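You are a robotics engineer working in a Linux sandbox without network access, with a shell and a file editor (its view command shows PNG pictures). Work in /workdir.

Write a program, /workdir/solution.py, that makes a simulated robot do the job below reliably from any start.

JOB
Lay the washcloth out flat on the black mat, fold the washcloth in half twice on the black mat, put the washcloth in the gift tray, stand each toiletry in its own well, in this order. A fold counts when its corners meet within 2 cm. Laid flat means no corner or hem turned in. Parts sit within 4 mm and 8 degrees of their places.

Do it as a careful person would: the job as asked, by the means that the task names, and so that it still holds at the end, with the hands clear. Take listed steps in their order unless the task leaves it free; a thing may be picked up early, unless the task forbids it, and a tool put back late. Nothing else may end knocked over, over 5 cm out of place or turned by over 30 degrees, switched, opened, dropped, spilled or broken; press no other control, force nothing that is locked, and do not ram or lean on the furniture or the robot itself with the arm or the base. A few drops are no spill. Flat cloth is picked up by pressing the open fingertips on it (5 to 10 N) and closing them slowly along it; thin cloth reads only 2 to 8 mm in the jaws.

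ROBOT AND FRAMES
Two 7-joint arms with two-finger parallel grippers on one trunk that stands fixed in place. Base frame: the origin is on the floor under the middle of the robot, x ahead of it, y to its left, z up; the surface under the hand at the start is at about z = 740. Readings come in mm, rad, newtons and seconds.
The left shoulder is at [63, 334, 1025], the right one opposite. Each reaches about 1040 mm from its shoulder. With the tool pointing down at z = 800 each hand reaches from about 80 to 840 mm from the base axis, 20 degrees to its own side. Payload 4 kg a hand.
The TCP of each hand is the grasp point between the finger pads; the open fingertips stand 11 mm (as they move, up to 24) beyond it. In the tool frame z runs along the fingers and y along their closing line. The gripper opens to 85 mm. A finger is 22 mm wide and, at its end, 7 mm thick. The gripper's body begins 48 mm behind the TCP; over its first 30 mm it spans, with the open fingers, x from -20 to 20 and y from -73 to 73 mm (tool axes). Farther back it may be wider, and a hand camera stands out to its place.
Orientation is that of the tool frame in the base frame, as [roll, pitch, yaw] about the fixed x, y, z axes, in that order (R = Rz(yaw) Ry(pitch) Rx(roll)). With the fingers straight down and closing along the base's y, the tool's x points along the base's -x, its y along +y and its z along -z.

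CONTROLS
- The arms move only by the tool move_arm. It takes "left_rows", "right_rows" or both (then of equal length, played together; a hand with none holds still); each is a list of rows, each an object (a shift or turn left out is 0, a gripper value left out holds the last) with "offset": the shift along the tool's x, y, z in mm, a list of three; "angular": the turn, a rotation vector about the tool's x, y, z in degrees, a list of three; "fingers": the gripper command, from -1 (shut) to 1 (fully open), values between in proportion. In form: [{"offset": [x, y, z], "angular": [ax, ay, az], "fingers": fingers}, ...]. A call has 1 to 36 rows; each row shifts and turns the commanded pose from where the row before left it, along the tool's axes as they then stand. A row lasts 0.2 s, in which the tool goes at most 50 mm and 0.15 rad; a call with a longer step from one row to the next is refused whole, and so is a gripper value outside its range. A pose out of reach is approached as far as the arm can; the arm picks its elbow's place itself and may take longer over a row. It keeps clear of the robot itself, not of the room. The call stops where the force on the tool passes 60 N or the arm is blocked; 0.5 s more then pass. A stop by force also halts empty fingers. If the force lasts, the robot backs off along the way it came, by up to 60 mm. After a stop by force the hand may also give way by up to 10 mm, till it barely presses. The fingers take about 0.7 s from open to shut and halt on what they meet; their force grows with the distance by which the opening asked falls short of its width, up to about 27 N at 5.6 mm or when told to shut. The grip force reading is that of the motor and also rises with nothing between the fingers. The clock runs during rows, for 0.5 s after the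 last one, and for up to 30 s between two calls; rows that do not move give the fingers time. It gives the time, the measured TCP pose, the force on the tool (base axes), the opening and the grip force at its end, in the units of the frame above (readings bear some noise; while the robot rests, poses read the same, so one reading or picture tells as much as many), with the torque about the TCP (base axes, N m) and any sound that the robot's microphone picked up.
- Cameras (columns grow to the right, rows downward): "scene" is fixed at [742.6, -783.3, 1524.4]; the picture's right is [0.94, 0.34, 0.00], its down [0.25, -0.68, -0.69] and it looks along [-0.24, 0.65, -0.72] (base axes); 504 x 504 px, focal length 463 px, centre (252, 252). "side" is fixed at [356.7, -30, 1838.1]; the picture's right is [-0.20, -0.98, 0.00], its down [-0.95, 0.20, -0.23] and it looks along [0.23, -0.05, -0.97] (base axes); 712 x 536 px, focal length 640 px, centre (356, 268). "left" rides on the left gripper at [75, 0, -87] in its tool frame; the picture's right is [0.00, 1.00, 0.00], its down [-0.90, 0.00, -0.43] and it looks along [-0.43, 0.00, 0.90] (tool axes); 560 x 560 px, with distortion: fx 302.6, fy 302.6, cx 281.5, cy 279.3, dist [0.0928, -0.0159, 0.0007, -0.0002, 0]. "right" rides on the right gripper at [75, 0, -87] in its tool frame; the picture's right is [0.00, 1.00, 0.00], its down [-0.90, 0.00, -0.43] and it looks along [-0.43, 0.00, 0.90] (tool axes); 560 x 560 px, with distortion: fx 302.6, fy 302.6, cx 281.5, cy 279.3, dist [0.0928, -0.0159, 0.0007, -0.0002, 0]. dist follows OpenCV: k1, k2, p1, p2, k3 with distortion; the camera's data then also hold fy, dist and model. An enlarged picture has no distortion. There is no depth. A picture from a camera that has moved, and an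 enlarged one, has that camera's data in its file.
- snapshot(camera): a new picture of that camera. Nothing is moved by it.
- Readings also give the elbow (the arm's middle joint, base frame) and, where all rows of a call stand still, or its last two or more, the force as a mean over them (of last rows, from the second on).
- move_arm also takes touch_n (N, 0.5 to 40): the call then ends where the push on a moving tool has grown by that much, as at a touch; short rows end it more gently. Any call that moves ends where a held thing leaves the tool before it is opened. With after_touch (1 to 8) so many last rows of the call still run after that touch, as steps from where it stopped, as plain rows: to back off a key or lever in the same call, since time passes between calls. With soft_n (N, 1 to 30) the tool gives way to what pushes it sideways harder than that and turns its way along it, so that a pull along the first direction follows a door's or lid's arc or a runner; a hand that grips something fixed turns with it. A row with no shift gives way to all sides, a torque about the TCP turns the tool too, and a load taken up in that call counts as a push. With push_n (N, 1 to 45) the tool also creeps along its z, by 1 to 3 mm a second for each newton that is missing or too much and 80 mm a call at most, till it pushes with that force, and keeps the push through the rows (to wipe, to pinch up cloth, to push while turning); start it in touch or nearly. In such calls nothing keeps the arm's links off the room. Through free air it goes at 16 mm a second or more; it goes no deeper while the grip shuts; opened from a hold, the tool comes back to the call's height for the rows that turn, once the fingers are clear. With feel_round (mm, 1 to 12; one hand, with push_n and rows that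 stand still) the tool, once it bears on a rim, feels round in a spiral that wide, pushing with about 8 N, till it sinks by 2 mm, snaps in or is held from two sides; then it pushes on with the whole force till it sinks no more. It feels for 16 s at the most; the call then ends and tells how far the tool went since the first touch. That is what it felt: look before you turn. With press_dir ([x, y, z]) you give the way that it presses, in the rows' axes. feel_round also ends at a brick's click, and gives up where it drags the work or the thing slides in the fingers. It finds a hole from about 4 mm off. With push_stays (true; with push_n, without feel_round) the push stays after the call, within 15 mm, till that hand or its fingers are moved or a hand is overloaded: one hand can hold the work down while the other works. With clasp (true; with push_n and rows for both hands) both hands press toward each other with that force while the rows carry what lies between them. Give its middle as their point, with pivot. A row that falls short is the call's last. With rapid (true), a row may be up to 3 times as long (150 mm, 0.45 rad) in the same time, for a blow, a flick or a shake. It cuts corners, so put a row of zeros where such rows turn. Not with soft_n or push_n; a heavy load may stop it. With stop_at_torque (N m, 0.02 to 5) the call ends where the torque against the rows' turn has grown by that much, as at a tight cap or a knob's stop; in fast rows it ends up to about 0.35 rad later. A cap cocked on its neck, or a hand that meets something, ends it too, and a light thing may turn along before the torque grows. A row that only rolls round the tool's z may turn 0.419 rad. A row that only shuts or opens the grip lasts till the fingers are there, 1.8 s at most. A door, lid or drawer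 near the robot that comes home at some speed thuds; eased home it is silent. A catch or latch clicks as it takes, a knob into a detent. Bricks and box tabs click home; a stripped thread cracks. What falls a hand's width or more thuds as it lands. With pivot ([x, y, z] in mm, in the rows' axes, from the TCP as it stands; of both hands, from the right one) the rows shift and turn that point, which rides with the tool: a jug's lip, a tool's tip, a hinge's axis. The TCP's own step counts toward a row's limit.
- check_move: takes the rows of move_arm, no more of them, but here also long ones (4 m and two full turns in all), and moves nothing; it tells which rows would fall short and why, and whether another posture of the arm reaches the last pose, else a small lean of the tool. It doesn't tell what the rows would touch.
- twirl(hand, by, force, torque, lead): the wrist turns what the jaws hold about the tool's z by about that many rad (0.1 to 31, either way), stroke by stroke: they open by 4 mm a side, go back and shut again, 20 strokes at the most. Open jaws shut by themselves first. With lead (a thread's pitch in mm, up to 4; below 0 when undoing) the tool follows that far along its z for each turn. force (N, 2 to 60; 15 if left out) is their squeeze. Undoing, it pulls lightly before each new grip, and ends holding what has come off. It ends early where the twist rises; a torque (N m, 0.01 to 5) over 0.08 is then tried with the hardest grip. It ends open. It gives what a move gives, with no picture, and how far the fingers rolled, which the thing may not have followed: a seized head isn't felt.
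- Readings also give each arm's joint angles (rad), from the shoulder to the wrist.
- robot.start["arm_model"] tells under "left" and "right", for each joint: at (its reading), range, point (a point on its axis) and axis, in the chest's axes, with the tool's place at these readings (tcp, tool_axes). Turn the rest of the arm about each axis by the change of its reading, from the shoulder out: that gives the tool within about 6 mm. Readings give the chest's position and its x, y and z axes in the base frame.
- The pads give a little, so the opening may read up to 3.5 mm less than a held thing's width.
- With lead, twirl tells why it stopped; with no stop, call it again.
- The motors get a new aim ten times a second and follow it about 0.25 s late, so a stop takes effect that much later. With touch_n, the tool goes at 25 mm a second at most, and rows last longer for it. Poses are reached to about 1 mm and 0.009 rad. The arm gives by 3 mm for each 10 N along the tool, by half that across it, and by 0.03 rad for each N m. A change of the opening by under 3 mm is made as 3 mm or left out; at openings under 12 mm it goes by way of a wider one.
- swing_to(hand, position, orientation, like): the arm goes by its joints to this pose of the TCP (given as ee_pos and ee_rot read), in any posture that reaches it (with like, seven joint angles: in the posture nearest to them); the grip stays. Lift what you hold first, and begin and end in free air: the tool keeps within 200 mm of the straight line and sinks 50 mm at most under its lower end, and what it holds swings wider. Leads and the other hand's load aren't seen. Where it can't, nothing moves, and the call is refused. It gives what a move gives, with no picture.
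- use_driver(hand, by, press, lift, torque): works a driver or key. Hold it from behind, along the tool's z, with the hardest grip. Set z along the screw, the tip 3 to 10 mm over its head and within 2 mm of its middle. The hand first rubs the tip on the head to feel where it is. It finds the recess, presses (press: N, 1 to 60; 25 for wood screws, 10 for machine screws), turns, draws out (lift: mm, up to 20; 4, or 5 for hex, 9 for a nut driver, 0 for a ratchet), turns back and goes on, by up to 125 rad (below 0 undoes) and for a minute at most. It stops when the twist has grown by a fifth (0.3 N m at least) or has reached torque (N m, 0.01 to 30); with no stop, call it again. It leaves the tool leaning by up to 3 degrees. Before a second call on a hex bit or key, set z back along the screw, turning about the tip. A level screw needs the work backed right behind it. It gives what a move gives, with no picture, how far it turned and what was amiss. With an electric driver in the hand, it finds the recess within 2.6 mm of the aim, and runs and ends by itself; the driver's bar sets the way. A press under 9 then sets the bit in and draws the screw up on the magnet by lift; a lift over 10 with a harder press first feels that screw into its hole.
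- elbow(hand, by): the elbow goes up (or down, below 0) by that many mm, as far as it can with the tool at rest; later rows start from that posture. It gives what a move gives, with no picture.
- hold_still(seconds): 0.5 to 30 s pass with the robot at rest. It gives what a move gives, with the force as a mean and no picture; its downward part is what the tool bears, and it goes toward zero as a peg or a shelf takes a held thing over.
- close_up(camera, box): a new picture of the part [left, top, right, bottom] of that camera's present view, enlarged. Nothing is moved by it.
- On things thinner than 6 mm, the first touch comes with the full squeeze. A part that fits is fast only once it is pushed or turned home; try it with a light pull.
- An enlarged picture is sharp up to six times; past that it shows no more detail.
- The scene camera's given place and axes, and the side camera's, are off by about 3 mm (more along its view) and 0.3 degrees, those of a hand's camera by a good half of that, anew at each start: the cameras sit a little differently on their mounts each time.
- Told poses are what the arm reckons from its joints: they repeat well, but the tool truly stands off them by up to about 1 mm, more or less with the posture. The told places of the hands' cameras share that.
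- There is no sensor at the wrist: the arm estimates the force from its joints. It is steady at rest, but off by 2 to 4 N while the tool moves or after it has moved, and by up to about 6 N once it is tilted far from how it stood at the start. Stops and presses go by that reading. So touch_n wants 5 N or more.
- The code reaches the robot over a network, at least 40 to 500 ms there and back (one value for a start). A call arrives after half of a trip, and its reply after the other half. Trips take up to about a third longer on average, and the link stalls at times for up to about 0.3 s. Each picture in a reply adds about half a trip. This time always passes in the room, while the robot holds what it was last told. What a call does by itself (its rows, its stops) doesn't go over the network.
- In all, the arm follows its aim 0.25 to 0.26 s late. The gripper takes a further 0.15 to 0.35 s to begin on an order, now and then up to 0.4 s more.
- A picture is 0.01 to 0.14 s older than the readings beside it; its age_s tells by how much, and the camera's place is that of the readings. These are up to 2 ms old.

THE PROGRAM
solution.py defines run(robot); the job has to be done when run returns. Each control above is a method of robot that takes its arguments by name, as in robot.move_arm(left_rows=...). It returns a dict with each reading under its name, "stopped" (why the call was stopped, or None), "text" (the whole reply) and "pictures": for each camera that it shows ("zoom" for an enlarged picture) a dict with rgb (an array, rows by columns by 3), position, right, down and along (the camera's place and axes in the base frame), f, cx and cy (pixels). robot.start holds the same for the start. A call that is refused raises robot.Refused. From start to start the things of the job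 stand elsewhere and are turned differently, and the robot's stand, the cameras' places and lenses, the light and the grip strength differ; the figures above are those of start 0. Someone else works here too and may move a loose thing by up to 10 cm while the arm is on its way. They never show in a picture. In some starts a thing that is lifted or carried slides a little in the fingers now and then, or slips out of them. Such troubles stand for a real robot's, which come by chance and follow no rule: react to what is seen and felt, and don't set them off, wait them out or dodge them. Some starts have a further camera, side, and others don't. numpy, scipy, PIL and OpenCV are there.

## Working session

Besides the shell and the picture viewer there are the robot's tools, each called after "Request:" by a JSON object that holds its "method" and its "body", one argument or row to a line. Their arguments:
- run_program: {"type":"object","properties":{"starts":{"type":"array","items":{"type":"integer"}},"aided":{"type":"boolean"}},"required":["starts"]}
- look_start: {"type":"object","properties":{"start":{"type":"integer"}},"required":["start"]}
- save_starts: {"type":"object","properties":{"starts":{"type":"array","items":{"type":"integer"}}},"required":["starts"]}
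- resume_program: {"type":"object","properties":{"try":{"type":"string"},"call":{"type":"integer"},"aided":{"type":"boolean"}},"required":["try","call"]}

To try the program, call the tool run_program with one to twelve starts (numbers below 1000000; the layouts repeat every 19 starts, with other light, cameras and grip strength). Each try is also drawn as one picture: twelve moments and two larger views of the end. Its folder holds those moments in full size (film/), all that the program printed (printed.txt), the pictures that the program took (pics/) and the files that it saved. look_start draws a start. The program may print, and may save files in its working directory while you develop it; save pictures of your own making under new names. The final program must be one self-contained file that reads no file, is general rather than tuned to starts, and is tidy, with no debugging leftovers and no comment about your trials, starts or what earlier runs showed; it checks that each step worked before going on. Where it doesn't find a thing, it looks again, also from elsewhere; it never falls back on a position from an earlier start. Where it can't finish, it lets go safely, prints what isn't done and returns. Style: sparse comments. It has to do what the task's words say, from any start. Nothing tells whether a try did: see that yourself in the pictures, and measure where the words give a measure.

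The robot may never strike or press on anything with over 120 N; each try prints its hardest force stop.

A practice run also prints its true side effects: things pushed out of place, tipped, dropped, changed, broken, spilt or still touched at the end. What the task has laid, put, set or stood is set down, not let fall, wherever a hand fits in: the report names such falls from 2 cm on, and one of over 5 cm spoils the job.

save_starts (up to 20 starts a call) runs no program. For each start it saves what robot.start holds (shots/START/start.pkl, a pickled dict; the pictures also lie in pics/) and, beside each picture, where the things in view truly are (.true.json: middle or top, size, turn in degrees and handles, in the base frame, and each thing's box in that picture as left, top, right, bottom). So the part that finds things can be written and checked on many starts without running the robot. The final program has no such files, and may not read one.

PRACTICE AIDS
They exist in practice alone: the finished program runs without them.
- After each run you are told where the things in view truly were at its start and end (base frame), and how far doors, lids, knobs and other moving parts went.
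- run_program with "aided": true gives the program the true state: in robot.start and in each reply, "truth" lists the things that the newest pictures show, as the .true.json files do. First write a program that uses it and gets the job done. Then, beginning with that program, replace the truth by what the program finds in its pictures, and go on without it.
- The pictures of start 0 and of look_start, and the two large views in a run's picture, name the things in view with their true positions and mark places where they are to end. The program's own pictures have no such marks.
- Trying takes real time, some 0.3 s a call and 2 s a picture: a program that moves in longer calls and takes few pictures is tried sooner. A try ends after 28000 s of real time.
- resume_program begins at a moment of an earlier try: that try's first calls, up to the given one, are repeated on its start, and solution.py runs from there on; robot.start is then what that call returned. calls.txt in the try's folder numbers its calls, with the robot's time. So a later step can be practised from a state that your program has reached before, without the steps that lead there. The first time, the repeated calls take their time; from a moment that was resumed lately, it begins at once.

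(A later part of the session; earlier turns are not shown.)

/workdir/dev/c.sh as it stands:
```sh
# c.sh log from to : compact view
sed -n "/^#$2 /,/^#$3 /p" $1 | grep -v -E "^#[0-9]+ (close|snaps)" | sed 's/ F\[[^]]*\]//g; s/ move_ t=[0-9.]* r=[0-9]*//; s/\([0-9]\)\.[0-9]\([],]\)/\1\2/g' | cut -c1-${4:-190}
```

View /workdir/dev/v.png

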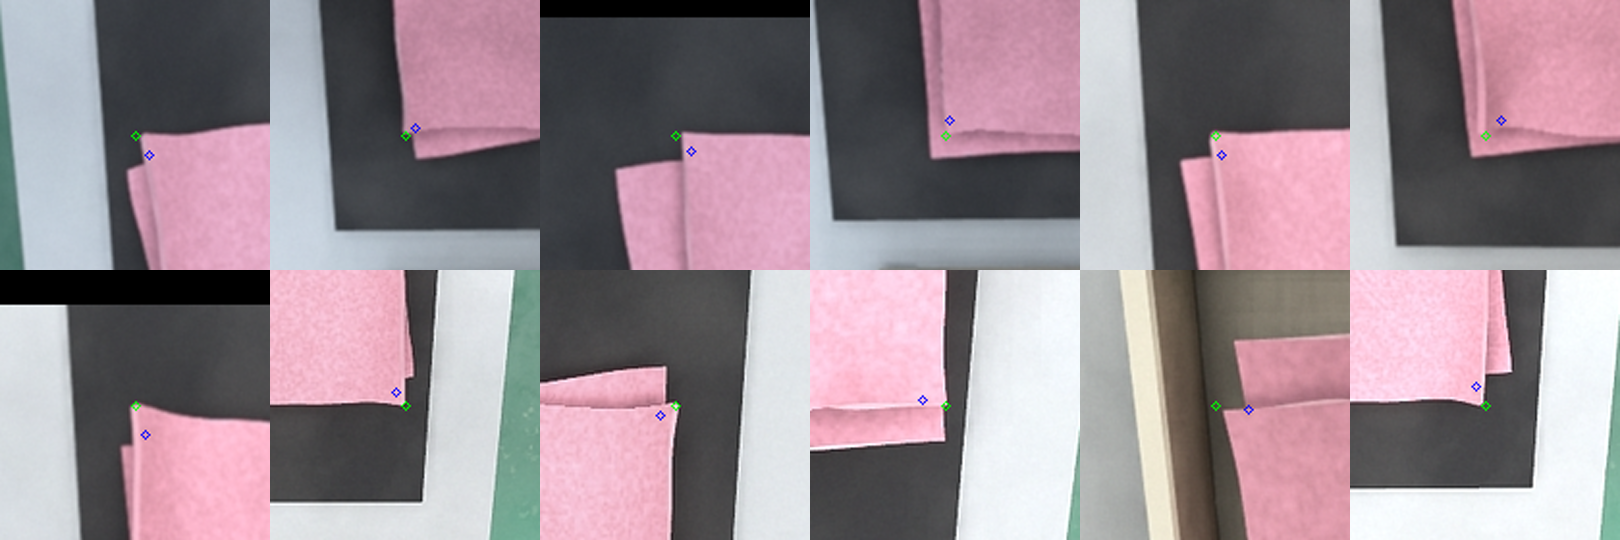

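```bash
cd /workdir && sh dev/c.sh runs/021_start9/log.txt 27 34 230; sh dev/c.sh runs/021_start15/log.txt 15 22 230; sh dev/c.sh runs/021_start13/log.txt 46 54 230
```

```text
#27 | L [587,245,1029] w7.2 g10 | R [585,-11,1031] w3.6 g38 | C 595,272,771 595,11,763 586,5,1015 589,236,1015 o0.10 top1040
#28 | L [311,240,778] w7.2 g10 | R [305,1,780] w4.0 g38 | C 503,296,745 548,20,745 311,3,759 309,240,761 o0.83 top771
#29 | L [311,238,779] w30.0 g0 | R [306,4,782] w29.6 g0 | C 503,296,745 548,20,745 317,-3,763 315,245,761 o0.84 top772
#30 | L [269,282,869] w30.0 g0 | R [261,-41,870] w29.6 g0 | C 503,296,745 548,20,745 279,-8,754 238,239,745 o0.97 top754
#31 | L [269,282,909] w30.0 g0 | R [260,-41,910] w29.6 g0
#32 | L [399,190,1118] w85.2 g0 | R [470,-250,969] w85.2 g0
FLAT 0.96 [279, 272, 254, 274] [270, 270]
RESULT round1 #33 open 0.97 top 754 spans [279 271 250 270] diag [267 268] z [0 0 9 0] at [392 136] yaw 9
#34 | L [255,227,848] w0.0 g30 | R [287,6,850] w0.0 g30
#15 | L [559,343,767] w6.8 g9 | R [548,209,767] w5.2 g9 | C 513,379,745 460,298,745 549,211,746 565,341,747 o0.28 top802
#16 | L [556,340,781] w6.8 g8 | R [548,208,779] w4.8 g8 | C 513,380,748 460,298,745 549,210,757 562,337,760 o0.28 top802
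#17 | L [688,397,1029] w6.4 g7 | R [684,144,1032] w4.8 g8 | C 698,429,778 677,167,767 687,159,1015 690,378,1017 o0.07 top1044
#18 | L [402,395,776] w6.8 g9 | R [403,152,780] w4.0 g44 | C 608,446,746 650,171,745 410,156,759 412,384,760 o0.82 top784
#19 | L [402,393,776] w29.6 g0 | R [403,156,782] w29.6 g0 | C 608,447,745 649,171,745 405,145,777 419,388,759 o0.86 top781
#20 | L [359,441,867] w29.6 g0 | R [362,107,867] w29.6 g0 | C 608,447,745 649,171,745 379,143,757 343,400,748 o0.98 top757
#21 | L [359,442,910] w29.6 g0 | R [361,106,909] w29.6 g0
#22 | L [500,344,1117] w84.8 g0 | R [469,-97,970] w85.2 g0
#46 | L [639,202,808] w55.3 g0 | R [655,-27,809] w55.3 g0
#47 | L [639,202,769] w55.3 g0 | R [656,-27,769] w55.3 g0
#48 | L [640,202,765] w55.3 g0 | R [656,-27,763] w55.7 g2
#49 | L [619,201,769] w6.1 g16 | R [635,-29,767] w9.1 g27 | C 616,221,743 637,-48,746 402,-72,751 381,203,745 o0.90 top765
#50 | L [616,200,781] w5.5 g16 | R [633,-29,778] w8.4 g25 | C 612,220,754 634,-49,757 402,-72,751 381,203,745 o0.87 top776
#51 | L [434,187,783] w4.8 g26 | R [445,-30,783] w5.5 g17 | C 440,212,762 457,-47,761 402,-72,751 381,203,745 o0.50 top780
#52 | L [433,187,783] w30.0 g0 | R [444,-31,783] w30.4 g0 | C 446,214,759 463,-53,765 402,-72,751 381,203,745 o0.50 top775
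#53 | L [374,182,872] w30.0 g0 | R [384,-35,872] w30.4 g0 | C 386,212,760 399,-58,758 402,-72,751 381,203,745 o0.51 top760
#54 | L [374,183,910] w30.0 g0 | R [384,-35,910] w30.4 g0
```

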